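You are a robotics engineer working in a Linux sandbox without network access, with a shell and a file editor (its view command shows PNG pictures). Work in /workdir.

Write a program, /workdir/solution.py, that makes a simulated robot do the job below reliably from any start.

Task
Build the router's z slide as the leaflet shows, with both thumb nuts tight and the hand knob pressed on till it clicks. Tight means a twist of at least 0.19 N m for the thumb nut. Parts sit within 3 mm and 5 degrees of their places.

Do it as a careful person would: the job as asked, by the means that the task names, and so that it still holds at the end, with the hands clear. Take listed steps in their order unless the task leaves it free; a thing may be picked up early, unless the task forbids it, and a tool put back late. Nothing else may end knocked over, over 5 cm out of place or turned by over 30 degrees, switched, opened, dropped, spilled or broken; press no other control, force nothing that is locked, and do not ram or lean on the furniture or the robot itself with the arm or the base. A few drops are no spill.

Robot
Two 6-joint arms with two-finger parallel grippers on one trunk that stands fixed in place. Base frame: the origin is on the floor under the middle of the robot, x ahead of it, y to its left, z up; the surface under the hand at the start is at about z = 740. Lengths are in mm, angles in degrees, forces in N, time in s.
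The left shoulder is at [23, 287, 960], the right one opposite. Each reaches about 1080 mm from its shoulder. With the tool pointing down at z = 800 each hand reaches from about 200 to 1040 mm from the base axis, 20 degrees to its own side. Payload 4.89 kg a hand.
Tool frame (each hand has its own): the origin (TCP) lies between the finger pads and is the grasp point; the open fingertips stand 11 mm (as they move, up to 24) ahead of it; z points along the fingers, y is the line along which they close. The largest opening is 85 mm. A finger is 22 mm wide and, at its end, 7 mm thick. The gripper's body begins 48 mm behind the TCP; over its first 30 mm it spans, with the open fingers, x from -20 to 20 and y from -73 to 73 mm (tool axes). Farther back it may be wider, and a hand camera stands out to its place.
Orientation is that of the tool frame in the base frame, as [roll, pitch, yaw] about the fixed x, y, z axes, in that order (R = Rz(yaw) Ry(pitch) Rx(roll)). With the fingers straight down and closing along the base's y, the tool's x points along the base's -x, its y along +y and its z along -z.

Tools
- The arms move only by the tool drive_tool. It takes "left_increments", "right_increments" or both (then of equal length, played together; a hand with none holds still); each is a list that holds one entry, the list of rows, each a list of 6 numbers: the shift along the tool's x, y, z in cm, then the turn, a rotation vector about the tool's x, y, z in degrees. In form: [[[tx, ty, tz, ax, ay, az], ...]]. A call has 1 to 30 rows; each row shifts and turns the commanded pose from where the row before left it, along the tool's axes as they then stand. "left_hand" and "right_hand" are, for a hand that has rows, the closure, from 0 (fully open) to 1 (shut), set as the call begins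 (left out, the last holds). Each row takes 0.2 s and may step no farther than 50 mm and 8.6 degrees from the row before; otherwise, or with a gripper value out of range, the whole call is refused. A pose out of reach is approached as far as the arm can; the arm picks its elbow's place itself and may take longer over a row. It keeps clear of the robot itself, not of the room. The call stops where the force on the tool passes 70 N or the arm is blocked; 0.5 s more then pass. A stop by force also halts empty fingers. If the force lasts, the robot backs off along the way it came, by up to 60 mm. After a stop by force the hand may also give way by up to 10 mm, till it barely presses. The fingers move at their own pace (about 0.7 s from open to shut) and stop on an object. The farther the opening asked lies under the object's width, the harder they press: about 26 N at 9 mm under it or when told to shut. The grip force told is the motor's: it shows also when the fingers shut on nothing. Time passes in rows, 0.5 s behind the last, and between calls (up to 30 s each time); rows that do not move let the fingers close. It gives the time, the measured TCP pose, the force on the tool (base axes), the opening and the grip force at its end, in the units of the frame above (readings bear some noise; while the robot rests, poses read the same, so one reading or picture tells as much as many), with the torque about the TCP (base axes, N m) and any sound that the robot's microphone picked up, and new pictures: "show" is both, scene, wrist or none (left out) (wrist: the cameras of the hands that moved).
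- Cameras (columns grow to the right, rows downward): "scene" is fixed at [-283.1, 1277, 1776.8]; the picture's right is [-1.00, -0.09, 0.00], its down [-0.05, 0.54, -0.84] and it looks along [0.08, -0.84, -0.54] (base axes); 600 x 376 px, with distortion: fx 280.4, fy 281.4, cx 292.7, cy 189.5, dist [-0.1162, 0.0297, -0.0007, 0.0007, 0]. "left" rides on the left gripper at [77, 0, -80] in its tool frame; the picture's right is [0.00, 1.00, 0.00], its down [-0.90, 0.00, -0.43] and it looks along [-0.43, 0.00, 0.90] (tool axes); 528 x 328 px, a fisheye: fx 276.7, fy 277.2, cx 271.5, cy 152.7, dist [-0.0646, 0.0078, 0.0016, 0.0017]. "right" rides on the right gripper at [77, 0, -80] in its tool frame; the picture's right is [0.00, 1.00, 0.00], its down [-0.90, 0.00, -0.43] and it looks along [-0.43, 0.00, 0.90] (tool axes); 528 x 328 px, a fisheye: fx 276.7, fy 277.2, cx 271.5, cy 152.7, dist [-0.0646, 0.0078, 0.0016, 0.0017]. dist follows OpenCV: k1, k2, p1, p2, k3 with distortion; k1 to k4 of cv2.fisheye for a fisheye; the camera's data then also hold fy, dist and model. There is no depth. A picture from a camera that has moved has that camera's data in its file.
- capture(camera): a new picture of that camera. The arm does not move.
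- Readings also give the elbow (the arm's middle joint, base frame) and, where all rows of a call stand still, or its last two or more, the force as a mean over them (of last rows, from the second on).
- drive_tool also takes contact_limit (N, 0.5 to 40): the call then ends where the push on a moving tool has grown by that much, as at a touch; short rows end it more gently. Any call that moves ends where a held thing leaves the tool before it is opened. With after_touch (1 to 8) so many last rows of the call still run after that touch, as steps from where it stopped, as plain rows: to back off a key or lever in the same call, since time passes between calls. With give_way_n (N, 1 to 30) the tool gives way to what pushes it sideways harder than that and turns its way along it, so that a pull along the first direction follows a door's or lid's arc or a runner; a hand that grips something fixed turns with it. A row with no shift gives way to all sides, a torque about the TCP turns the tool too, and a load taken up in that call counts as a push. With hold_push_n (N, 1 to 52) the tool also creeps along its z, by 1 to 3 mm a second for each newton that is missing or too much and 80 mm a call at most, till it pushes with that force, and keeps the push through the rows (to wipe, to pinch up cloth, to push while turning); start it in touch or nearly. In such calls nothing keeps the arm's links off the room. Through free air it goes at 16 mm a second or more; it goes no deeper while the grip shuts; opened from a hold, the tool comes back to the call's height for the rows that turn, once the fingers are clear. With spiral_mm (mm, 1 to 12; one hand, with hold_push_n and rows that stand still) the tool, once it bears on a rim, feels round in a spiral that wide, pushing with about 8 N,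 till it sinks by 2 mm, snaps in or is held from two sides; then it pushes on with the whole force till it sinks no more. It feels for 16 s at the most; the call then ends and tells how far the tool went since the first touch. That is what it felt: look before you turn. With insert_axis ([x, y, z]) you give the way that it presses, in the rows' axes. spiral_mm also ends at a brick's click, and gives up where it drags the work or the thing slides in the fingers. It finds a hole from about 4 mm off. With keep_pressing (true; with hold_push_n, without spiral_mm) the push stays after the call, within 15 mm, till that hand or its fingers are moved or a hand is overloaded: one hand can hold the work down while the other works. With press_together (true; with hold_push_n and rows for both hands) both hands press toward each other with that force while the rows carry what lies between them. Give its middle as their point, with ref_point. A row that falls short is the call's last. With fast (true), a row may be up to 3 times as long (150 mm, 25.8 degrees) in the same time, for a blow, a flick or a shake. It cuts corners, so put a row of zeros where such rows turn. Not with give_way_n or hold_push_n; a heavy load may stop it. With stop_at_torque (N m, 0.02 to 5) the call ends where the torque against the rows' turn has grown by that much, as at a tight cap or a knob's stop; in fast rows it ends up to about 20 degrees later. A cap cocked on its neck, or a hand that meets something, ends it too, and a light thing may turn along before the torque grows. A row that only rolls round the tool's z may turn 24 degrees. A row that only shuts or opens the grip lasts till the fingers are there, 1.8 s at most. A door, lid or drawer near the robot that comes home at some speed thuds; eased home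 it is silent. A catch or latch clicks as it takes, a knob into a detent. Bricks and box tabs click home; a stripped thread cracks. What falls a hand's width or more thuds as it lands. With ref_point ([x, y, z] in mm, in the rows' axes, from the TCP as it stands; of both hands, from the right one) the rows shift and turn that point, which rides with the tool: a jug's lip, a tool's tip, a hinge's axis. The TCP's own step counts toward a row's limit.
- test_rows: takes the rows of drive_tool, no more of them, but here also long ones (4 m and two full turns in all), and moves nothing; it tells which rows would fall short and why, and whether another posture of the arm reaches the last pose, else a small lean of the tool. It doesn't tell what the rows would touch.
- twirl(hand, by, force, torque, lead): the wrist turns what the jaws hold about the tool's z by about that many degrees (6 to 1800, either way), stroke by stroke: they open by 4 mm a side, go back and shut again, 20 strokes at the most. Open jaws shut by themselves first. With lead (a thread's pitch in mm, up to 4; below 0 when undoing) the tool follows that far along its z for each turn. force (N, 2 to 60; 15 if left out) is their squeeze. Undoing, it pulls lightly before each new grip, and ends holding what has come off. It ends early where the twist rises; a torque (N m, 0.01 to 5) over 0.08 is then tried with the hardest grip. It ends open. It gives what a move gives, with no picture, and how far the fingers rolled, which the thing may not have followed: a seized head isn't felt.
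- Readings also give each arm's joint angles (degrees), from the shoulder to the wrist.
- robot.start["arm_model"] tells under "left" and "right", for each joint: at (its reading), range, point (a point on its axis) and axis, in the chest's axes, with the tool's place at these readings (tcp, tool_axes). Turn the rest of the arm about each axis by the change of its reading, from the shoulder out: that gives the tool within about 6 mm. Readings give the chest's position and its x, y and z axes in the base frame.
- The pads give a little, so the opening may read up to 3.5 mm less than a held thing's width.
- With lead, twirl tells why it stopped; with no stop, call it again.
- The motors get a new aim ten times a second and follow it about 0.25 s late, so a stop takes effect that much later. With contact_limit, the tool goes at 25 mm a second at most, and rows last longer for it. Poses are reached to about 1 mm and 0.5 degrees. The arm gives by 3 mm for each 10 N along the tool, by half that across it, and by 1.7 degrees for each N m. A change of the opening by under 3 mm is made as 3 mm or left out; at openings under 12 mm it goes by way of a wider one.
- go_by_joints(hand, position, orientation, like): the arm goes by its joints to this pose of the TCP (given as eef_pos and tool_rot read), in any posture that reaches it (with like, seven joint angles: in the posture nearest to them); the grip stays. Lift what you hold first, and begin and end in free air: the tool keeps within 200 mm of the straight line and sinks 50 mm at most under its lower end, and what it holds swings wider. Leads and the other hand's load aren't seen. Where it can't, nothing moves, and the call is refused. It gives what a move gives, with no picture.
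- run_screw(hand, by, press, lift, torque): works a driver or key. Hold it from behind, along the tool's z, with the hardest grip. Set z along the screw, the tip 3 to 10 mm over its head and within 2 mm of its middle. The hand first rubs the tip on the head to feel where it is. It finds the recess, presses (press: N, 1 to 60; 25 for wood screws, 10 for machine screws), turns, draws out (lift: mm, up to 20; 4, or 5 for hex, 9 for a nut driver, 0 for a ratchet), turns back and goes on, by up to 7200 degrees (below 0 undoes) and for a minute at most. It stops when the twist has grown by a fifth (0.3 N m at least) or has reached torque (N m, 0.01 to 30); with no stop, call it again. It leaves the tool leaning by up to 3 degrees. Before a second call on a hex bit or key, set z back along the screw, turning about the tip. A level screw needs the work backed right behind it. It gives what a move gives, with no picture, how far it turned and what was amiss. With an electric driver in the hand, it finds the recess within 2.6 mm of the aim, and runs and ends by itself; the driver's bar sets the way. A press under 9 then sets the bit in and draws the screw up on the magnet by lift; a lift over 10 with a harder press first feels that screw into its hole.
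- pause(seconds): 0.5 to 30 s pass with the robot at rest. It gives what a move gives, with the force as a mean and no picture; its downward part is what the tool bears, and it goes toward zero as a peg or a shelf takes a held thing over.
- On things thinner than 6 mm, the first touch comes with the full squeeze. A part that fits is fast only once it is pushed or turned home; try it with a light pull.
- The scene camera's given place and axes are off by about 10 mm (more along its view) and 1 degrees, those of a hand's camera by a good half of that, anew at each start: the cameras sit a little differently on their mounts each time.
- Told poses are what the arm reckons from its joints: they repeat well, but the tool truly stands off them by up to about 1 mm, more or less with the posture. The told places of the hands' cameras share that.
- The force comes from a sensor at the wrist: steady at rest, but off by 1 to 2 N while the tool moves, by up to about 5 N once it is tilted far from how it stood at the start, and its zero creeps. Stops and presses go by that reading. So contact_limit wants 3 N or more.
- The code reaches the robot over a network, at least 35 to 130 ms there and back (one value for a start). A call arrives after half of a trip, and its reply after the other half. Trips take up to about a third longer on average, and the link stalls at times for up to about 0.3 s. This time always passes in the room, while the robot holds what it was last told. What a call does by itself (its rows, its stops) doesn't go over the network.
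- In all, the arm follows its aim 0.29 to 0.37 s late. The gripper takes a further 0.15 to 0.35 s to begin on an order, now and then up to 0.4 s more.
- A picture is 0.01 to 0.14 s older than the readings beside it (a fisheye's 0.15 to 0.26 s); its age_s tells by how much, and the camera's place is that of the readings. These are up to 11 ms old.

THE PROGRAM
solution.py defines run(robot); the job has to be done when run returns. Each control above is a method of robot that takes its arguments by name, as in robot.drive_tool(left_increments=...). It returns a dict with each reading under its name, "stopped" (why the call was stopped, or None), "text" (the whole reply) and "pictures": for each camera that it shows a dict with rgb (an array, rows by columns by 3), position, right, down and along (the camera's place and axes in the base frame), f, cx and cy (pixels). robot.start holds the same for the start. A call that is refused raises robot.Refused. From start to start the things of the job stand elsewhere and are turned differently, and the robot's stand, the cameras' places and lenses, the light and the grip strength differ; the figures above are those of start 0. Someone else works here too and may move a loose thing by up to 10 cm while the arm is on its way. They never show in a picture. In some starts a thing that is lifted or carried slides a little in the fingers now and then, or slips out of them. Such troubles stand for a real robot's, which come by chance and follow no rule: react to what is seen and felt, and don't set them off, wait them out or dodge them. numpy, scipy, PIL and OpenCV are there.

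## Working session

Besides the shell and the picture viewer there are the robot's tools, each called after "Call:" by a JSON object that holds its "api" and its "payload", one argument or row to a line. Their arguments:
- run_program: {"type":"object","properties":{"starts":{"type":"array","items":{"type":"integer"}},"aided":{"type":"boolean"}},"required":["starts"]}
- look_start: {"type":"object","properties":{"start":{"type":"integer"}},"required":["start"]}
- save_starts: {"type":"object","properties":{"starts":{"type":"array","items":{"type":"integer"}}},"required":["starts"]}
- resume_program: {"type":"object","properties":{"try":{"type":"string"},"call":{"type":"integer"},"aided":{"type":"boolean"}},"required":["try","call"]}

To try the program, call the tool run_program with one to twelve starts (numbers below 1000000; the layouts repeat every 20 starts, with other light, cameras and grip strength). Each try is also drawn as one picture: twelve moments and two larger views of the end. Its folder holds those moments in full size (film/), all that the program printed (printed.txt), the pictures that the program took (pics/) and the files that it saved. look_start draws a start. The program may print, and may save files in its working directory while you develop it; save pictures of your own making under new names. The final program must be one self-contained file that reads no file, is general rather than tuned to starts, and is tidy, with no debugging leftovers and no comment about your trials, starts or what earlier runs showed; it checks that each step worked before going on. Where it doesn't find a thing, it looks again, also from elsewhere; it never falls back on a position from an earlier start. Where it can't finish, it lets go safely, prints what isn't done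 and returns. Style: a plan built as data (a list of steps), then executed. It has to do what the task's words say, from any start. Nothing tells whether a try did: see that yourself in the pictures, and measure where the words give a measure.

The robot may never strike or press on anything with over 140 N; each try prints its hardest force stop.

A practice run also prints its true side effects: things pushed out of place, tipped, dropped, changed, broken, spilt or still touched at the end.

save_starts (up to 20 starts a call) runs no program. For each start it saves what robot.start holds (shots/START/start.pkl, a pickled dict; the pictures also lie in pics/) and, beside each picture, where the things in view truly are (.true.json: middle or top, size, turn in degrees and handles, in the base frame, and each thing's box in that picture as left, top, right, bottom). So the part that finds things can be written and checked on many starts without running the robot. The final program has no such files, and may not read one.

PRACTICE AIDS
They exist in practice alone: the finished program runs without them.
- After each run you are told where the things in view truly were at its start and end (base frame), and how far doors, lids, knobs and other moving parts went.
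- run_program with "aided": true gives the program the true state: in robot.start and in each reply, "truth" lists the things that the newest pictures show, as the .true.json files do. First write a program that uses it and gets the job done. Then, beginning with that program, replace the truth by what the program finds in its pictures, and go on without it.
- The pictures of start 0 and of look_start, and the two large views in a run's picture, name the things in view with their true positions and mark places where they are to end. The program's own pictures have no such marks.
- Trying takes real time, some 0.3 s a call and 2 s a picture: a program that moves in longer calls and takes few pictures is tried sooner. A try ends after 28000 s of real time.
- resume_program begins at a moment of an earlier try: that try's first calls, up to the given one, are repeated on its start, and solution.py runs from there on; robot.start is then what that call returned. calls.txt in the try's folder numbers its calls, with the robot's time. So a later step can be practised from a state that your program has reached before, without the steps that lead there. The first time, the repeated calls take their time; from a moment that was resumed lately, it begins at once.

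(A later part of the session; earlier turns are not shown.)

```bash
cd /workdir && cat src/d_job.py | sed -n 1,330p
```

```text
# ---------------------------------------------------------------- choosing how to move a part

# aside: how far off the middle of the pads the part is taken.
# width: of the part between the pads.      gap: opening of the jaws on the way to it.
Grasp = namedtuple("Grasp", "pose aside width gap cost")
# final: whether the place is the part's own, or only a stop on the way.
Move = namedtuple("Move", "arm grasp place final cost")
YAWS = np.arange(-172.5, 173, 7.5)


def lean_of(part, yaw):
    """The pitch by which the part's axis leans, as a hand at this yaw sees it."""
    axis = part.rot[:, 2] @ about_z(yaw)
    return np.degrees(np.arctan2(-axis[0], axis[2]))


def across_faces(part, yaw=0):
    """Whether jaws at this yaw close along the part's axis."""
    return abs(part.rot[:, 2] @ about_z(yaw)[:, 1]) > 0.7


def yaws_for(part):
    """The yaws at which the pads lie flat on the part."""
    if not spin_of(part):
        return YAWS
    if part.is_round:
        lines = heading(part.rot[:, 2]) + np.array([0, 90] if 65 < part.tilt < 115 and not part.is_long else [0])
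    else:
        lines = [heading(part.rot[:, 1 if abs(part.rot[2, 1]) < 0.7 else 2]) + 90]
    return [line % 180 - back for line in lines for back in (0, 180)]


def grasp_pose(part, yaw, pitch, aside=0):
    """The pose in which a hand with this yaw and pitch takes the part."""
    grip, axes, ahead = GRIPS[part.kind], tool_axes(yaw, pitch), about_z(yaw)[:, 0]
    if part.tilt < 40:
        tips = part.at([0, 0, part.half_height - grip.depth]) + aside * ahead
        tips[2] += 11 * abs(np.sin(np.radians(pitch - lean_of(part, yaw))))
    else:
        middle, beyond = part.pos + aside * (ahead if part.is_round else part.rot[:, 0]), 3
        if part.kind == "bush" and part.tilt >= 140:
            middle = middle - 6 * part.rot[:, 2]
        if part.is_round and part.tilt < 140 and not across_faces(part, yaw):
            middle, beyond = part.at([0, 0, part.half_height - grip.station - aside]), 6
        lowest = part.points[:, 2].min() + 1.2 + 11 * abs(np.sin(np.radians(pitch)))
        tips = middle + axes[:, 2] * min(beyond, (middle[2] - lowest) / -axes[2, 2])
    return np.r_[tips - tip_ahead(grip.width) * axes[:, 2], yaw, pitch]


def held_in(part, pose):
    """The part in the tool frame, once the jaws have shut on it at the pose."""
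    held = part.seen_from(pose[:3], tool_axes(*pose[3:]))
    held.pos[1] = 0
    if not across_faces(held):
        square_up = np.cross(held.rot[:, 2], [0, 1, 0]) * -held.rot[1, 2]
        held.rot = Rotation.from_rotvec(square_up).as_matrix() @ held.rot
    return held


def pinch(held):
    """The width of a held part between the pads, and the length over which they bear on it."""
    width = GRIPS[held.kind].width
    if held.points[:, 2].min() < -44:
        return width, 0
    if across_faces(held) or not held.is_round:
        return 2 * held.half_height if across_faces(held) else width, 10
    for solid in sorted(SHAPES[held.kind], key=lambda solid: -solid.radius):
        axis = held.at(np.arange(solid.low + 0.1, solid.high, 0.2)[:, None] * [0, 0, 1])
        chords = np.array([0, -0.8, 0.8])[:, None, None] * solid.radius * np.cross(held.rot[:, 2], [0, 1, 0])
        x, _, z = (axis + chords).T
        covered = (np.abs(x) < 10) & (z < tip_ahead(width))
        if covered.any():
            return 2 * solid.radius, 0.2 * covered[:, 0].sum()
    return width, 0


def grasps(part, room):
    """All ways to take the part."""
    pitches = (0, 8, -8, 16, -16, 24, -24) if part.tilt < 8 else range(-60, 37, 4)
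    asides = {aside: 0.8 * abs(aside) for aside in (0, 4, -4, 7, -7)}
    if part.is_long and part.tilt > 40:
        asides = {aside: 0.15 * abs(aside) for aside in (0, *OTHER_STATIONS[part.kind])}
    for yaw, pitch, aside in product(yaws_for(part), pitches, asides):
        pose = grasp_pose(part, yaw, pitch, aside)
        width, bite = pinch(held_in(part, pose))
        if bite >= 3:
            clear, gap = max((room.clearance(pose, hand_cloud(gap)), gap) for gap in (width + 12, width + 6))
            if clear:
                yield Grasp(pose, aside, width, gap, 12 / clear + 40 / bite + asides[aside] + abs(yaw) / 120 + (gap < width + 12))


def shoves(part, room):
    """All ways to push the part with the shut fingertips, as (cost, poses to go through)."""
    core, hand = 0.6 * (part.points - part.pos) @ TOOL_DOWN, hand_cloud(0)
    middle, lowest, highest = np.r_[part.pos, 0, 0], part.points[:, 2].min(), part.points[:, 2].max()
    for course in heading(part.rot[:, 2 if part.is_round else 0]) + np.arange(0, 360, 22.5):
        ahead, across = np.c_[about_z(course)[:, :2].T, np.zeros((2, 2))]
        behind = middle + ahead * ((part.points - part.pos) @ ahead[:3]).min()
        for length in range(10, 160, 10):
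            if room.floor(middle + length * ahead, core, 1) > middle[2] + 2:
                break
            if length < 30 or room.floor(middle + length * ahead, core, 14) > middle[2] + 2:
                continue
            for turn, pitch, aside in product((90, -90, 0, 180), (0, 16, -16, 24, -24, 32, -32), (0, 3, -3, 6, -6, 9, -9, 12, -12)):
                yaw = (course + turn + 180) % 360 - 180
                start = np.r_[(behind - 16 * ahead + aside * across)[:2], lowest + 2, yaw, pitch]
                start[:3] -= tip_ahead(0) * tool_axes(yaw, pitch)[:, 2]
                if room.floor(start, hand) > start[2] + 15:
                    continue
                start[2] = max(start[2], *(room.floor(start + way * ahead, hand) for way in range(0, length + 11, 5)))
                tips = start[:3] + hand @ tool_axes(yaw, pitch).T
                off_middle = np.abs((tips[tips[:, 2] < 0.8 * highest + 0.2 * lowest] - part.pos) @ across[:3]).min(initial=99)
                if off_middle < 5:
                    yield length / 10 + abs(aside) + off_middle + abs(pitch) / 5 + abs(yaw) / 60, [start, start + (length + 8) * ahead]
            break


def swings(shaft, leaflet, room):
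    """Likewise, the ways to push a shaft that has rolled against the leaflet: by one end, which swings out.

    The hand keeps before a slope like the leaflet's that would just touch the shaft.
    """
    ahead, hand = np.r_[leaflet.rot[:, 0], 0, 0], hand_cloud(0)
    for sign, turn, pitch in product((1, -1), (0, 15, -15, 30, -30, 45, -45), (0, 8, 16, 24)):
        end, yaw = shaft.at([0, 0, sign * shaft.half_height]), heading(ahead) + turn
        along, points = np.r_[(shaft.pos - end)[:2] / shaft.half_height, 0, 0, 0], hand @ tool_axes(yaw, pitch).T
        heights, forward = points[:, 2] - points[:, 2].min() + 1.5, points @ ahead[:3]
        back = (forward - 0.52 * heights).max() - 1.5
        meets_end = (heights < 7.5) & (np.abs(forward - back) < 2.5)
        if shaft.tilt > 70 and (end - leaflet.pos) @ ahead[:3] > -30 and meets_end.any():
            corner = np.r_[end[:2], TABLE + 1.5 - points[:, 2].min(), yaw, pitch] - back * ahead
            corner -= (points[meets_end] @ along[:3]).max() * along
            for swing in (55, 42, 30):
                path = [corner + on * along - out * ahead for on, out in ((-12, 12), (-12, 0), (3, 0), (swing + 5, swing))]
                if all(room.floor(pose, hand) < pose[2] for pose in path[:3] + between(*path[2:], 5)):
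                    yield 120 - swing + pitch + abs(turn) / 3, path


def gap_between(thing, other):
    return np.linalg.norm(thing.points[::3, None] - other.points[::3], axis=2).min()


def pose_to_put(held, middle, yaw, pitch):
    return np.r_[middle - tool_axes(yaw, pitch) @ held.pos, yaw, pitch]


def approach_of(step):
    """How far over its seat the part's lower end is level with what it meets first."""
    return step.mouth + max(solid.high for solid in SHAPES[step.part]) - step.seat


def hover_of(step):
    """How far over its seat the part is held while it is looked at."""
    return approach_of(step) + (25 if step.part in SHAFTS else 14)


def hover_over(pick, kind):
    return raised(pick, min(GRIPS[kind].depth, 12) + 30)


class Chooser:
    """Finds the best arm, grasp and way of putting for a part."""

    def __init__(self, arms, part, step, others, failed=()):
        self.arms, self.part, self.step, self.others, self.failed = arms, part, step, others, failed
        self.room = Room(self.others)
        self.cloud = hand_cloud(GRIPS[part.kind].width + 7)
        self.grasps = list(grasps(part, self.room))
        self.spot = None

    def best(self):
        """Straight to its place if that can be done, else turned upright on the table, else only shifted."""
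        part, ways = self.part, []
        if self.step and part.tilt < (135 if part.kind in SHAFTS else 40):
            ways.append((self.put_in_place, self.upright, self.others))
        if part.kind not in SHAFTS:
            ways.append((self.put_on_table, self.upright, self.others))
        if part.tilt > 40:
            ways.append((self.put_on_table, lambda yaw: [0], [*self.others, part]))
        for put, turns, shunned in ways:
            self.spot = self.free_spot(shunned)
            moves = sorted(self.moves(put, turns), key=lambda move: move.cost)
            for move in moves[:5] + moves[5::len(moves) // 12 + 1]:
                if self.has_ways(move):
                    return move
        return None

    def moves(self, put, turns):
        part, places = self.part, {}
        for arm, grasp in product(self.arms, self.grasps):
            pick = grasp.pose
            if not (arm.reaches(pick) and arm.reaches(hover_over(pick, part.kind))):
                continue
            failures = sum(np.abs(pick - pose).max() < 20 for pose in self.failed)
            if failures > 1:
                continue
            cost = grasp.cost + abs(part.pos[1] - 250 * arm.sign) / 400 + 4 * failures
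            for pitch in pick[4] + np.array(turns(pick[3])):
                key = arm.side, pick[4], grasp.aside, round(pitch), spin_of(part) and round(pick[3])
                if key not in places and -62 < pitch < 38:
                    places[key] = list(put(arm, held_in(part, pick), pitch))
                for place, more in places.get(key, []):
                    yield Move(arm, grasp, place, put == self.put_in_place,
                               cost + more + abs(pitch) / 6 + abs(place[3] - pick[3]) / 150)

    def has_ways(self, move):
        """Whether the hand can get to the part, on with it, and away again."""
        arm, pick, held = move.arm, move.grasp.pose, held_in(self.part, move.grasp.pose)
        placed = held.carried_by(move.place[:3], tool_axes(*move.place[3:]))
        if Room([*self.others, placed]).route(arm, raised(move.place, 30), arm.home, self.cloud) is None:
            return False
        if Room([*self.others, self.part]).route(arm, arm.pose, hover_over(pick, held.kind), hand_cloud(85)) is None:
            return False
        over = raised(move.place, hover_of(self.step) if move.final else 20)
        return self.room.route(arm, pick, over, np.vstack([self.cloud, held.points])) is not None

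    def upright(self, yaw):
        """The changes of pitch that stand the part up, or else turn it so that the next move can."""
        if across_faces(self.part, yaw):
            return [] if self.part.is_round else [90, -90]
        lean = lean_of(self.part, yaw)
        return [-lean] if abs(lean) < 135 else [90, -90]

    def put_in_place(self, arm, held, pitch):
        """A short part is seen best in the jaws where the two hands' cameras can face each other."""
        step = self.step
        if step.then == "tighten" and (abs(pitch) > 3 or abs(held.pos[0]) > 2):
            return
        for yaw in YAWS if held.is_round else heading(arm.base.rot[:, 0]) + np.array([-90, 90]):
            pose = pose_to_put(held, seated(step, arm.base).pos, yaw, pitch)
            short = max(self.room.floor(pose, self.cloud) - pose[2], 0)
            if short <= step.slack + 0.5 and arm.reaches(raised(pose, max(hover_of(step) + 10, TABLE + 195 - pose[2]))):
                yield pose, (short / 8 + 12 / max(self.room.clearance(raised(pose, short), self.cloud), 1)
                             + 4 * (yaw * arm.sign > -65 and not held.is_long))

    def put_on_table(self, arm, held, pitch):
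        """A part that is put down lying is best taken again with its top towards the robot."""
        for yaw in YAWS[1::2] if held.is_round else (-90, 0, 90):
            turned = held.carried_by(0, tool_axes(yaw, pitch))
            pose = pose_to_put(held, np.r_[self.spot, TABLE + turned.pos[2] - turned.points[:, 2].min()], yaw, pitch)
            short = max(self.room.floor(pose, np.vstack([self.cloud, held.points])) - pose[2], 0)
            if short < 9 and arm.reaches(pose) and arm.reaches(raised(pose, 50)):
                yield pose, (short / 2 + 12 / max(self.room.clearance(raised(pose, short), self.cloud), 1)
                             + abs(yaw) / 120 + 30 * (turned.rot[0, 2] + np.sin(np.radians(turned.tilt))))

    def free_spot(self, shunned):
        """The most open place on the table before the base that both arms reach, away from where picks have failed."""
        base = self.arms[0].base
        taken = np.vstack([thing.points[:, :2] for thing in shunned] + [pick[:2] for pick in self.failed])

        def worth(spot):
            poses = np.r_[spot, TABLE + 120, 0, 0], np.r_[spot - [25, 0], TABLE + 30, 0, 36]
            openness = min(np.linalg.norm(taken - spot, axis=1).min(), 110)
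            return (sum(arm.reaches(pose) for arm, pose in product(self.arms, poses)),
                    openness - 0.05 * np.linalg.norm(spot - base.pos[:2] + [150, 0]))

        return max((np.array([base.pos[0] - back, y]) for back in range(100, 201, 10) for y in range(-200, 261, 10)), key=worth)


# ---------------------------------------------------------------- doing the job

class Job:
    def __init__(self, robot):
        self.robot = robot
        self.bench = Bench(robot)
        self.eyes = Eyes(self.bench)
        self.failed_picks = []
        self.grasp = None

    # -- taking a part

    def move_for(self, part, step=None, without=None):
        others = [thing for thing in self.bench.things(but=part) if thing is not without]
        return Chooser(self.bench.arms, part, step, others, self.failed_picks).best()

    def choose(self, step):
        """Finds a part for the step, and the move that brings it on; or a loose part that is in its way."""
        for round_ in range(4):
            barred = []
            for part in self.eyes.each(step.part, self.turn_of):
                move = self.move_for(part, step)
                if move:
                    return part, move
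                barred.append(part)
            for part in barred:
                beside = [other for other in self.bench.loose_parts if other is not part and gap_between(part, other) < 60]
                barring = [other for other in beside if self.move_for(part, step, without=other)]
                if not barring and self.shove(part):
                    break
                for other in filter(None, map(self.eyes.check_on, barring or beside)):
                    move = self.move_for(other)
                    if move:
                        return other, move
            self.eyes.survey(extra=[step.part] * (len(barred) if round_ else 0))
        raise Mishap(f"no {step.part} was found that a hand can take")

    def shove(self, part):
        """Pushes a part that no hand can take to where it has more room. Returns False if there is no way to."""
        others, leaflet = self.bench.things(but=part), self.bench.fixtures["leaflet"]
        ways = list(shoves(part, Room(others)))
        if part.kind in SHAFTS:
            ways += swings(part, leaflet, Room([thing for thing in others if thing is not leaflet]))
        for _, (start, *path) in sorted(ways, key=lambda way: way[0]):
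            for arm in sorted(self.bench.arms, key=lambda arm: abs(start[1] - 250 * arm.sign)):
                if all(arm.reaches(raised(pose, by)) for pose in (start, *path) for by in (0, 40)):
                    if self.bench.way(arm, raised(start, 40), 0) is not None:
                        self.bench.travel(arm, raised(start, 40), 0)
                        if arm.feel_down(start[2], step=4):
                            for pose in path:
                                arm.move(pose, step=5, free=False, contact_limit=8)
                        arm.rise(40)
                        return True
        return False

    def make_room(self):
        """Moves those parts to an open place that would be hard to get at once the slide has grown."""
        base = self.bench.fixtures["base"]
        for step in {step.part: step for step in PLAN[3:] if step.part not in SHAFTS}.values():
            done = PLAN[:PLAN.index(step)]
            for part in self.bench.loose_parts:
                if part.kind == step.part and np.linalg.norm(part.pos - base.pos) < 170:
                    left = [thing for thing in self.bench.things(but=part) if thing.kind not in {other.part for other in done}]
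                    later = Chooser(self.bench.arms, part, step, left + [seated(other, base) for other in done]).best()
                    if not (later and later.final):
                        self.shift(part)

    def shift(self, lead):
        try:
            part = self.eyes.check_on(lead)
```

```bash
cd /workdir && cat src/d_job.py | sed -n 330,600p
```

```text
            part = self.eyes.check_on(lead)
            move = part and self.move_for(part)
            if move:
                self.make(move, part)
        except Mishap as mishap:
            print(f"Making room: {mishap}")
            self.free_hands()
            self.eyes.survey()

    def turn_of(self, part):
        """Parts near the base go first, before it grows tall; parts that were hard to take go last."""
        failures = sum(np.linalg.norm((pick[:3] - part.pos)[:2]) < 30 for pick in self.failed_picks)
        return failures, np.linalg.norm(part.pos - self.bench.fixtures["base"].pos)

    def make(self, move, part, step=None):
        """The move's grasp counts as failed until the part is let go where it should be."""
        self.failed_picks.append(move.grasp.pose)
        self.take(part, move)
        if move.final:
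            self.put_in(move.arm, step, *move.place[3:])
        else:
            self.set_down(move.arm, move.place)
        self.failed_picks.pop()

    def take(self, part, move):
        arm, grasp = move.arm, move.grasp
        self.bench.travel(arm, hover_over(grasp.pose, part.kind), grasp.gap)
        self.eyes.confirm(arm, part)
        yaw, pitch = grasp.pose[3:]
        yaw += min(((other - yaw + 90) % 180 - 90 for other in yaws_for(part)), key=abs)
        pick = grasp_pose(part, yaw, pitch, grasp.aside)
        self.grasp = grasp._replace(pose=pick)
        arm.move(raised(hover_over(pick, part.kind), -8))
        if not arm.feel_down(pick[2], limit=7, step=4) and arm.pose[2] > pick[2] + 1.5:
            raise Mishap(f"the fingers met something on the way down to the {part.kind}")
        held = held_in(part, np.r_[arm.pose[:2], arm.pos[2], pick[3:]])
        arm.set_opening(grasp.width - SQUEEZE.get(part.kind, grasp.width))
        if arm.read("grasp_force") < 2:
            arm.drive(STILL)
        arm.held = held
        self.bench.parts.remove(part)
        self.check_hold(arm)

    def holds(self, arm):
        kind, width = arm.held.kind, self.grasp.width
        if kind in SQUEEZE and arm.read("grasp_force") > 2:
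            return 0.6 * width < arm.opening < width + 1.5
        return (width - SQUEEZE[kind] + 0.8 if kind in SQUEEZE else 0.86 * width) < arm.opening < width + 1.5

    def check_hold(self, arm):
        if not self.holds(arm):
            raise Mishap(f"the jaws do not hold the {arm.held.kind}")

    def let_go(self, arm):
        """Opens the jaws a little. Returns the part as it was held."""
        part, arm.held = arm.held.carried_by(arm.pos, arm.rot), None
        arm.set_opening(max(self.grasp.width, arm.opening) + 7)
        return part

    def set_down(self, arm, place):
        self.bench.travel(arm, raised(place, 20))
        self.check_hold(arm)
        floor = Room(self.bench.things()).floor(place, hand_cloud(arm.opening))
        arm.feel_down(max(place[2] - 6, floor), limit=4)
        self.bench.parts.append(self.let_go(arm))
        arm.rise(30)

    # -- fitting a part

    def bring(self, step):
        """Brings a part to the step's place, if need be with stops on the table. Returns the arm that is there."""
        for _ in range(5):
            part, move = self.choose(step)
            self.make(move, part, step)
            if move.final:
                return move.arm
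        raise Mishap(f"the {step.part} could not be brought into a good place to take it")

    def put_in(self, arm, step, yaw, pitch):
        """Sets the held part on its place. Where it does not go in, the hand lifts it and looks again."""
        seat, approach = seated(step, arm.base).pos, approach_of(step)
        for _ in range(2):
            expected = pose_to_put(arm.held, seat, yaw, pitch)
            self.bench.travel(arm, raised(expected, hover_of(step)))
            self.check_hold(arm)
            self.eyes.check_held(arm)
            self.check_hold(arm)
            if step.then != "tighten" and arm.held.half_height > 10:
                pitch -= lean_of(arm.held.carried_by(0, tool_axes(yaw, pitch)), yaw)
            goal = pose_to_put(arm.held, seat, yaw, pitch)
            arm.move(raised(goal, approach + 5))
            floor = Room(self.bench.things()).floor(goal, hand_cloud(GRIPS[step.part].width + 7))
            enough = min(goal[2], expected[2] + 5) + step.slack + 1
            if self.work_in(arm, max(goal[2] - 20, floor), enough) or arm.pose[2] < goal[2] + min(approach - 8, 0.8 * approach):
                self.let_go(arm)
                return
            arm.rise(14)
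        raise Mishap(f"the {step.part} does not go in")

    @staticmethod
    def work_in(arm, lowest, enough):
        """Sinks towards the height lowest, and feels about where the part catches above enough."""
        for _ in range(3):
            if arm.feel_down(lowest) or arm.pose[2] < enough:
                return True
            arm.drive(STILL, hold_push_n=10, spiral_mm=5, insert_axis=(-arm.aim_rot[2]).tolist())
            arm.take_measured_pose()
            if arm.pose[2] < max(enough, lowest):
                return True
        return False

    def reach_for(self, step, part):
        """Brings an open hand to a part that is in its place already. Returns its arm."""
        room, gap, over = Room(self.bench.things()), GRIPS[part.kind].width + 7, approach_of(step) + 25
        poses = [(arm, grasp_pose(part, yaw, 0)) for arm in self.bench.arms for yaw in (YAWS if part.is_round else (-90, 90))]
        poses = [(arm, pose) for arm, pose in poses if arm.reaches(raised(pose, over))]
        if not poses:
            raise Mishap(f"no hand reaches the {step.part}")
        arm, pose = max(poses, key=lambda entry: room.clearance(raised(entry[1], step.slack + 1), hand_cloud(gap)))
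        self.bench.parts.append(part)
        try:
            self.bench.travel(arm, raised(pose, over), gap)
        finally:
            self.bench.parts.remove(part)
        arm.feel_down(max(pose[2], room.floor(pose, hand_cloud(gap))), step=4)
        return arm

    def press(self, arm, part, force):
        """Presses on the part with the fingertips. Returns how far it stands proud."""
        shaft = GRIPS[part.kind].shaft
        opening = shaft + 4 if shaft else 0
        yaw, pitch = arm.pose[3:]
        tips = part.at([0, 0, part.half_height + 11 * abs(np.sin(np.radians(pitch)))])
        touch = np.r_[tips - tip_ahead(opening) * tool_axes(yaw, pitch)[:, 2], yaw, pitch]
        arm.rise(max(GRIPS[part.kind].depth + 5, touch[2] + 10 - arm.pose[2]))
        arm.move(np.r_[touch[:2], arm.pose[2:]], opening=opening)
        arm.set_opening(opening)
        arm.feel_down(touch[2] - 2.5 - 0.4 * force, limit=force, step=1)
        proud = arm.pos[2] - touch[2]
        arm.rise(10)
        return proud

    def tamp(self, arm, part):
        for force, tolerance in ((6, 2), (14, 3)):
            proud = self.press(arm, part, force)
            if abs(proud) < tolerance:
                return
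        raise Mishap(f"the {part.kind} is felt {proud:.0f} mm over its seat")

    def click(self, arm, part):
        arm.link.heard = ""
        for force in (30, 40):
            proud = self.press(arm, part, force)
            if "snap" in arm.link.heard or "click" in arm.link.heard:
                return
        raise Mishap(f"the {part.kind} does not click, {proud:.0f} mm over its seat")

    def tighten(self, arm, part):
        yaw = arm.pose[3]
        for _ in range(6):
            text = arm.link.call("twirl", hand=arm.side, by=1800, lead=1.0, torque=0.3)["text"]
            arm.take_measured_pose()
            if "torque asked" in text or "nothing" in text:
                break
        arm.rise(20)
        arm.move(np.r_[arm.pose[:3], yaw, 0])
        if "torque asked" not in text:
            raise Mishap(f"the {part.kind} does not get tight")
        part.pos[2] -= NUT_RUN
        self.tamp(arm, part)

    # -- the steps

    def do(self, step):
        """Does one step. After a mishap it looks at how things stand, and goes on from there."""
        misfits, last_survey = 0, self.eyes.surveys + 12
        for attempt in range(10):
            arm = None
            try:
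                if attempt:
                    arm = self.resume(step, take_off=misfits in (2, 4, 6))
                arm = arm or self.bring(step)
                self.bench.parts.append(self.finish(arm, step))
                return
            except Mishap as mishap:
                print(f"{step.name}: {mishap}")
                misfits += arm is not None
                self.free_hands()
                if self.eyes.surveys > last_survey:
                    break
        raise Mishap("too many tries")

    def finish(self, arm, step):
        """Does what follows once the part is set on, and checks that it is in its place. Returns the part."""
        part, is_felt = seated(step, arm.base), step.then != "let slide"
        if is_felt:
            if abs(arm.pose[4]) > 10:
                arm = self.reach_for(step, part)
            {"tamp": self.tamp, "tighten": self.tighten, "click": self.click}[step.then](arm, part)
        seen = self.eyes.over_seat(step)
        if seen is None or abs(seen.pos[2] - part.pos[2]) > (5 if is_felt else 3):
            raise Mishap(f"the {step.part} is not seen in its place")
        part.fitted = True
        return part

    def resume(self, step, take_off):
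        """Returns an arm at the step's part if that is to stay in its place; else it takes stock of the loose parts."""
        self.bench.unsure = [heap_on(self.bench.fixtures["base"])]
        try:
            part = self.eyes.over_seat(step)
            if part is None:
                return self.eyes.survey()
        finally:
            self.bench.unsure = []
        proud = part.pos[2] - TABLE - step.seat
        if proud < 2.5 and not take_off or proud < -2 and step.then == "tighten":
            return self.reach_for(step, part)
        self.bench.parts = [other for other in self.bench.parts if other.fitted or other.kind != part.kind] + [part]
        return None

    def free_hands(self):
        """Puts what is still held back where it came from, and takes the hands away."""
        for arm in self.bench.arms:
            if arm.held and self.holds(arm):
                try:
                    self.set_down(arm, self.grasp.pose)
                except Mishap as mishap:
                    print(f"Putting back: {mishap}")
            if arm.held:
                self.let_go(arm)
            try:
                self.bench.park(arm)
            except Mishap as mishap:
                print(f"The {arm.side} hand is not clear: {mishap}.")

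    def run(self):
        todo = list(PLAN)
        try:
            self.eyes.get_bearings(self.robot.start["pictures"])
            self.make_room()
            while todo:
                self.do(todo[0])
                todo.pop(0)
        except Exception as trouble:
            print(f"Stopped: {trouble}. Not done: {', '.join(step.name for step in todo)}.")
        self.free_hands()
        if not todo:
            print("The z slide is built.")


def run(robot):
    Job(robot).run()
```

```bash
cd /workdir && cat src/a_data.py; cat dev/s_leaf.py; cat res.sh
```

```text
"""Builds the router's z slide as its leaflet shows.

Lengths are in mm and angles in degrees. A pose of a hand is the array
(x, y, z, yaw, pitch): the line along which the jaws close is always level, and
the pitch is a turn about that line.
"""
from collections import Counter, namedtuple
from dataclasses import dataclass
from functools import lru_cache
from itertools import islice, product

import cv2
import numpy as np
from scipy import ndimage
from scipy.spatial.transform import Rotation

# ---------------------------------------------------------------- the plan

TABLE = 740.0

# part: what is fitted.       y: its place along the base.
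# seat: height of its middle over the table when it is set on.
# mouth: height of the hole, rod or stud that it meets first.
# slack: how far over its seat it may be let go.      then: what follows.
Step = namedtuple("Step", "name part y seat mouth slack then")
PLAN = [
    Step("lower bearing", "bearing", 0, 32.5, 34, 4.5, "tamp"),
    Step("first guide rod", "rod", -34, 77, 34, 6, "tamp"),
    Step("second guide rod", "rod", 34, 77, 34, 6, "tamp"),
    Step("first buffer", "buffer", -34, 39, 138, 70, "let slide"),
    Step("second buffer", "buffer", 34, 39, 138, 70, "let slide"),
    Step("carriage", "carriage", 0, 58, 138, 8, "let slide"),
    Step("first bush", "bush", -34, 63, 138, 15, "tamp"),
    Step("second bush", "bush", 34, 63, 138, 15, "tamp"),
    Step("lead screw", "screw", 0, 97, 72, 3, "tamp"),
    Step("top bridge", "bridge", 0, 133, 165, 3, "tamp"),
    Step("upper bearing", "bearing", 0, 138.5, 165, 4.5, "tamp"),
    Step("first thumb nut", "nut", -62, 153, 152, 3, "tighten"),
    Step("second thumb nut", "nut", 62, 153, 152, 3, "tighten"),
    Step("spacer", "spacer", 0, 147, 165, 6, "tamp"),
    Step("hand knob", "knob", 0, 163, 165, 4, "click"),
]

# ---------------------------------------------------------------- the things

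# An upright prism in a thing's own frame: a rectangle with rounded corners.
Solid = namedtuple("Solid", "x y half_x half_y radius low high")


def disc(diameter, low, high, x=0, y=0):
    return Solid(x, y, 0, 0, diameter / 2, low, high)


def block(size_x, size_y, low, high, x=0, y=0):
    return Solid(x, y, size_x / 2, size_y / 2, 0, low, high)


# A part's frame lies in its middle, a fixture's on the table under its middle.
# "hand" is the space that one hand leaves to the other, "heap" that in which a part may have caught on the slide.
SHAPES = {
    "bearing": [disc(22, -3.5, 3.5)],
    "rod": [disc(10, -58.5, 58.5), disc(6.5, -61, 61)],
    "buffer": [disc(20, -5, 5)],
    "carriage": [block(96, 36, -14, 14)],
    "bush": [disc(15.5, -17.5, 9.5), disc(22, 9.5, 17.5)],
    "screw": [disc(8, -68, 68), disc(10.2, -37, -25), disc(22, -25, -21.5)],
    "bridge": [block(148, 40, -7, 7)],
    "heap": [block(70, 170, 0, 185)],
    "pocket": [disc(23, 6.9, 7)],
    "nut": [disc(13.6, -7.5, -2.5), disc(26, -2.5, 7.5)],
    "spacer": [disc(16, -5, 5)],
    "knob": [disc(19, -10, -4), disc(38, -4, 10)],
    "base": [block(96, 190, 0, 12), block(40, 148, 12, 34)]
    + [disc(12, 34, 126, y=y) for y in (-62, 62)]
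    + [disc(6, 126, 152, y=y) for y in (-62, 62)],
    "rack": [block(48, 170, 0, 34)],
    "board": [block(120, 176, 0, 8)]
    + [disc(diameter, 8, high, x, y) for x in (-35, 35)
       for diameter, high, y in ((15, 16, 55), (8, 20, 55), (9, 14, 0), (8, 26, -55))],
    "finger": [block(22, 7, -37, 0, y=3.5), block(16, 13, -45, -6, y=6.5)],
    "hand": [block(60, 160, -400, -15), disc(125, -400, -81), block(60, 60, -400, -80, x=80)],
    "leaflet": [block(193 - 0.6 * z, 420 / len(ys), z, z + 12, 96 + 0.2 * z, y) for z in range(0, 265, 12)
                for ys in [(-168, -84, 0, 84, 168) if z < 36 else (0,)] for y in ys],
}

# width: across the jaws.      depth: of the fingertips under its top as it stands.
# station: how far from its top it is taken as it lies.
# shaft: what stands out of it once it is fitted.
Grip = namedtuple("Grip", "width depth station shaft")
GRIPS = {
    "bearing": Grip(22, 5.2, 3, 8),
    "rod": Grip(10, 30, 35, 0),
    "buffer": Grip(20, 7.5, 4, 10),
    "carriage": Grip(36, 12, 14, 0),
    "bush": Grip(22, 8, 4, 10),
    "screw": Grip(8, 34, 40, 0),
    "bridge": Grip(40, 11, 7, 8),
    "nut": Grip(26, 10.5, 5, 6),
    "spacer": Grip(16, 7, 4, 8),
    "knob": Grip(38, 13, 7, 0),
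}
# How far from its station a long part may also be taken as it lies.
OTHER_STATIONS = {"rod": (-15, 15, 30, 52, 67), "screw": (-15, 15, 30, 82), "carriage": (-20, 20), "bridge": (-40, -20, 20, 40)}
# By how much the jaws squeeze a soft part. On the others they are told to shut.
SQUEEZE = {"buffer": 3.5}
NUT_RUN = 6.0

# The long steel parts, with the height of their middle as they stand in the rack.
SHAFTS = {"rod": 69, "screw": 76}

TOOL_DOWN = np.diag([-1.0, 1.0, -1.0])
CAMERA_AT = np.array([77.0, 0.0, -80.0])


class Mishap(Exception):
    """Something did not go as planned; the step is tried again."""


def about_z(angle):
    c, s = np.cos(np.radians(angle)), np.sin(np.radians(angle))
    return np.array([[c, -s, 0], [s, c, 0], [0, 0, 1]])


def tool_axes(yaw, pitch):
    c, s = np.cos(np.radians(pitch)), np.sin(np.radians(pitch))
    return about_z(yaw) @ np.array([[c, 0, -s], [0, 1, 0], [s, 0, c]]) @ TOOL_DOWN


def heading(vector):
    return np.degrees(np.arctan2(vector[1], vector[0]))


def raised(pose, by):
    return pose + [0, 0, by, 0, 0]


def grown(solid, sideways, endways):
    sizes = [size and size + sideways for size in (solid.half_x, solid.half_y, solid.radius)]
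    return Solid(solid.x, solid.y, *sizes, solid.low - endways, solid.high + endways)


def outline(solid, count=24):
    """Points round a solid: at its lower and upper edge and, if it is tall, between them."""
    if solid.radius:
        angles = np.arange(count) * 2 * np.pi / count
        ring = solid.radius * np.c_[np.cos(angles), np.sin(angles)]
    else:
        side = np.linspace(-1, 1, 8, endpoint=False)
        ones = np.ones(8)
        square = np.c_[np.r_[side, ones, -side, -ones], np.r_[-ones, side, ones, -side]]
        ring = square * [solid.half_x, solid.half_y]
    ring = ring + [solid.x, solid.y]
    levels = np.linspace(solid.low, solid.high, 2 if solid.high - solid.low < 100 else 7)
    return np.vstack([np.c_[ring, np.full(len(ring), z)] for z in levels])


def depth_in(solid, points):
    """How deep the points lie in the solid; below 0 where they lie outside it."""
    within = [solid.half_x, solid.half_y] - np.abs(points[..., :2] - [solid.x, solid.y])
    within = solid.radius - np.hypot(within[..., 0], within[..., 1]) if solid.radius else within.min(-1)
    return np.minimum(within, np.minimum(points[..., 2] - solid.low, solid.high - points[..., 2]))


OUTLINES = {kind: [outline(solid) for solid in solids] for kind, solids in SHAPES.items()}


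@dataclass(eq=False)
class Thing:
    kind: str
    pos: np.ndarray
    rot: np.ndarray
    fitted: bool = False

    def at(self, local):
        return self.pos + np.asarray(local, float) @ self.rot.T

    @property
    def hulls(self):
        return [self.at(points) for points in OUTLINES[self.kind]]

    @property
    def points(self):
        return np.vstack(self.hulls)

    @property
    def half_height(self):
        return max(solid.high for solid in SHAPES[self.kind])

    @property
    def is_round(self):
        return SHAPES[self.kind][0].radius > 0

    @property
    def is_long(self):
        return np.ptp(self.points, axis=0).max() > 60

    @property
    def tilt(self):
        return np.degrees(np.arccos(np.clip(self.rot[2, 2], -1, 1)))

    @property
    def is_standing_shaft(self):
        return self.kind in SHAFTS and self.tilt < 20

    def seen_from(self, pos, rot):
        """The same thing, told in the frame at pos with the axes rot."""
        return Thing(self.kind, (self.pos - pos) @ rot, rot.T @ self.rot)

    def carried_by(self, pos, rot):
        """The reverse of seen_from."""
        return Thing(self.kind, pos + rot @ self.pos, rot @ self.rot)


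def heap_on(base):
    return Thing("heap", base.pos, base.rot)


def seated(step, base, above=0.0):
    """The step's part in its place on the base."""
    return Thing(step.part, base.at([0, step.y, step.seat + above]), base.rot @ about_z(90))



def _main(job):
    """Practice only: lays a shaft against the leaflet's foot, to try the recovery."""
    b, eyes = job.bench, job.eyes; log = job.robot
    eyes.get_bearings(job.robot.start["pictures"])
    start = int(round(b.fixtures['base'].pos[0] / 50))
    kind = _KIND; leaf = b.fixtures['leaflet']; name = {'rod': 'guide rod', 'screw': 'lead screw'}[kind]
    part = eyes.check_on(min((p for p in b.parts if p.kind == kind), key=lambda p: p.pos[1]))
    step = next(s for s in PLAN if s.part == kind)
    move = job.move_for(part, step); job.take(part, move); arm = move.arm
    y0 = ((b.fixtures['base'].pos - leaf.pos) @ leaf.rot)[1] + _Y
    room = Room(b.things()); best = None
    for back, dy, yaw, pitch in product((45, 60, 75), (0, 20, -20, 40, -40), (90, -90), (-50, -40, 35)):
        yaw += heading(leaf.rot[:, 0]); turned = arm.held.carried_by(0, tool_axes(yaw, pitch))
        axis = turned.rot[:, 2] * [1, 1, 0]; axis /= np.linalg.norm(axis)
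        low = leaf.at([-back, y0 + dy, 0]) - 61 * axis
        mid = low + turned.half_height * turned.rot[:, 2]; mid[2] = TABLE + turned.pos[2] - turned.points[:, 2].min() + 1.5
        pose = pose_to_put(arm.held, mid, yaw, pitch)
        if turned.tilt > 25 and arm.reaches(pose) and room.floor(pose, np.vstack([hand_cloud(24), arm.held.points]), 3) < pose[2] and b.way(arm, raised(pose, 20)) is not None: best = pose; break
    b.travel(arm, raised(best, 20)); arm.feel_down(best[2]); arm.held = None; arm.set_opening(24); arm.rise(60)
    def truth():
        eyes.look_at(arm, leaf.at([-40, y0, 0]), 260, 0, 25)
        L = [t for t in log._truth if t['name'] == name and t['centre'][2] < 770]; print('  TRUE', [(t['centre'], t['yaw'], t['tilt']) for t in L])
        return np.array(L[0]['centre'], float)
    for _ in range(3):
        c = truth(); local = (c - leaf.pos) @ leaf.rot; print('  LOCAL', local)
        if local[0] > _TO + 14: break
        for pitch, a in product((8, 16, 24, 32), b.arms):
            yaw = heading(leaf.rot[:, 0])
            at = lambda x: np.r_[leaf.at([x, local[1], 2 + 11 * np.sin(np.radians(pitch))]) - tip_ahead(0) * tool_axes(yaw, pitch)[:, 2], yaw, pitch]
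            if a.reaches(at(_TO)) and a.reaches(raised(at(_TO), 40)): break
        else: print('  CANNOT STAGE'); return
        b.travel(a, raised(at(local[0] - 26), 40), 0); a.feel_down(at(0)[2], step=4); a.move(at(_TO), step=2, free=False, contact_limit=3); a.move(a.pose - [8, 0, 0, 0, 0], free=False); a.rise(40)
    print('  STAGED', log._n)
    old = Eyes.survey
    def survey(s, extra=()):
        if s.surveys >= 5: raise RuntimeError('enough')
        return old(s, extra)
    Eyes.survey = survey
    eyes.survey()
    for p in b.parts: p.fitted = p.kind == kind and p.is_standing_shaft
    eyes.wanted = Counter(step.part for step in PLAN)
    if kind == 'rod': job.do(PLAN[1])
    else:
        part, move = job.choose(step); job.take(part, move); print('  TAKEN'); job.set_down(move.arm, move.grasp.pose)
    job.free_hands()
#!/bin/bash
cd /workdir; python3 dev/mkres.py $1 $2 ${3:-1} && ./build.sh log /tmp/res.py
```

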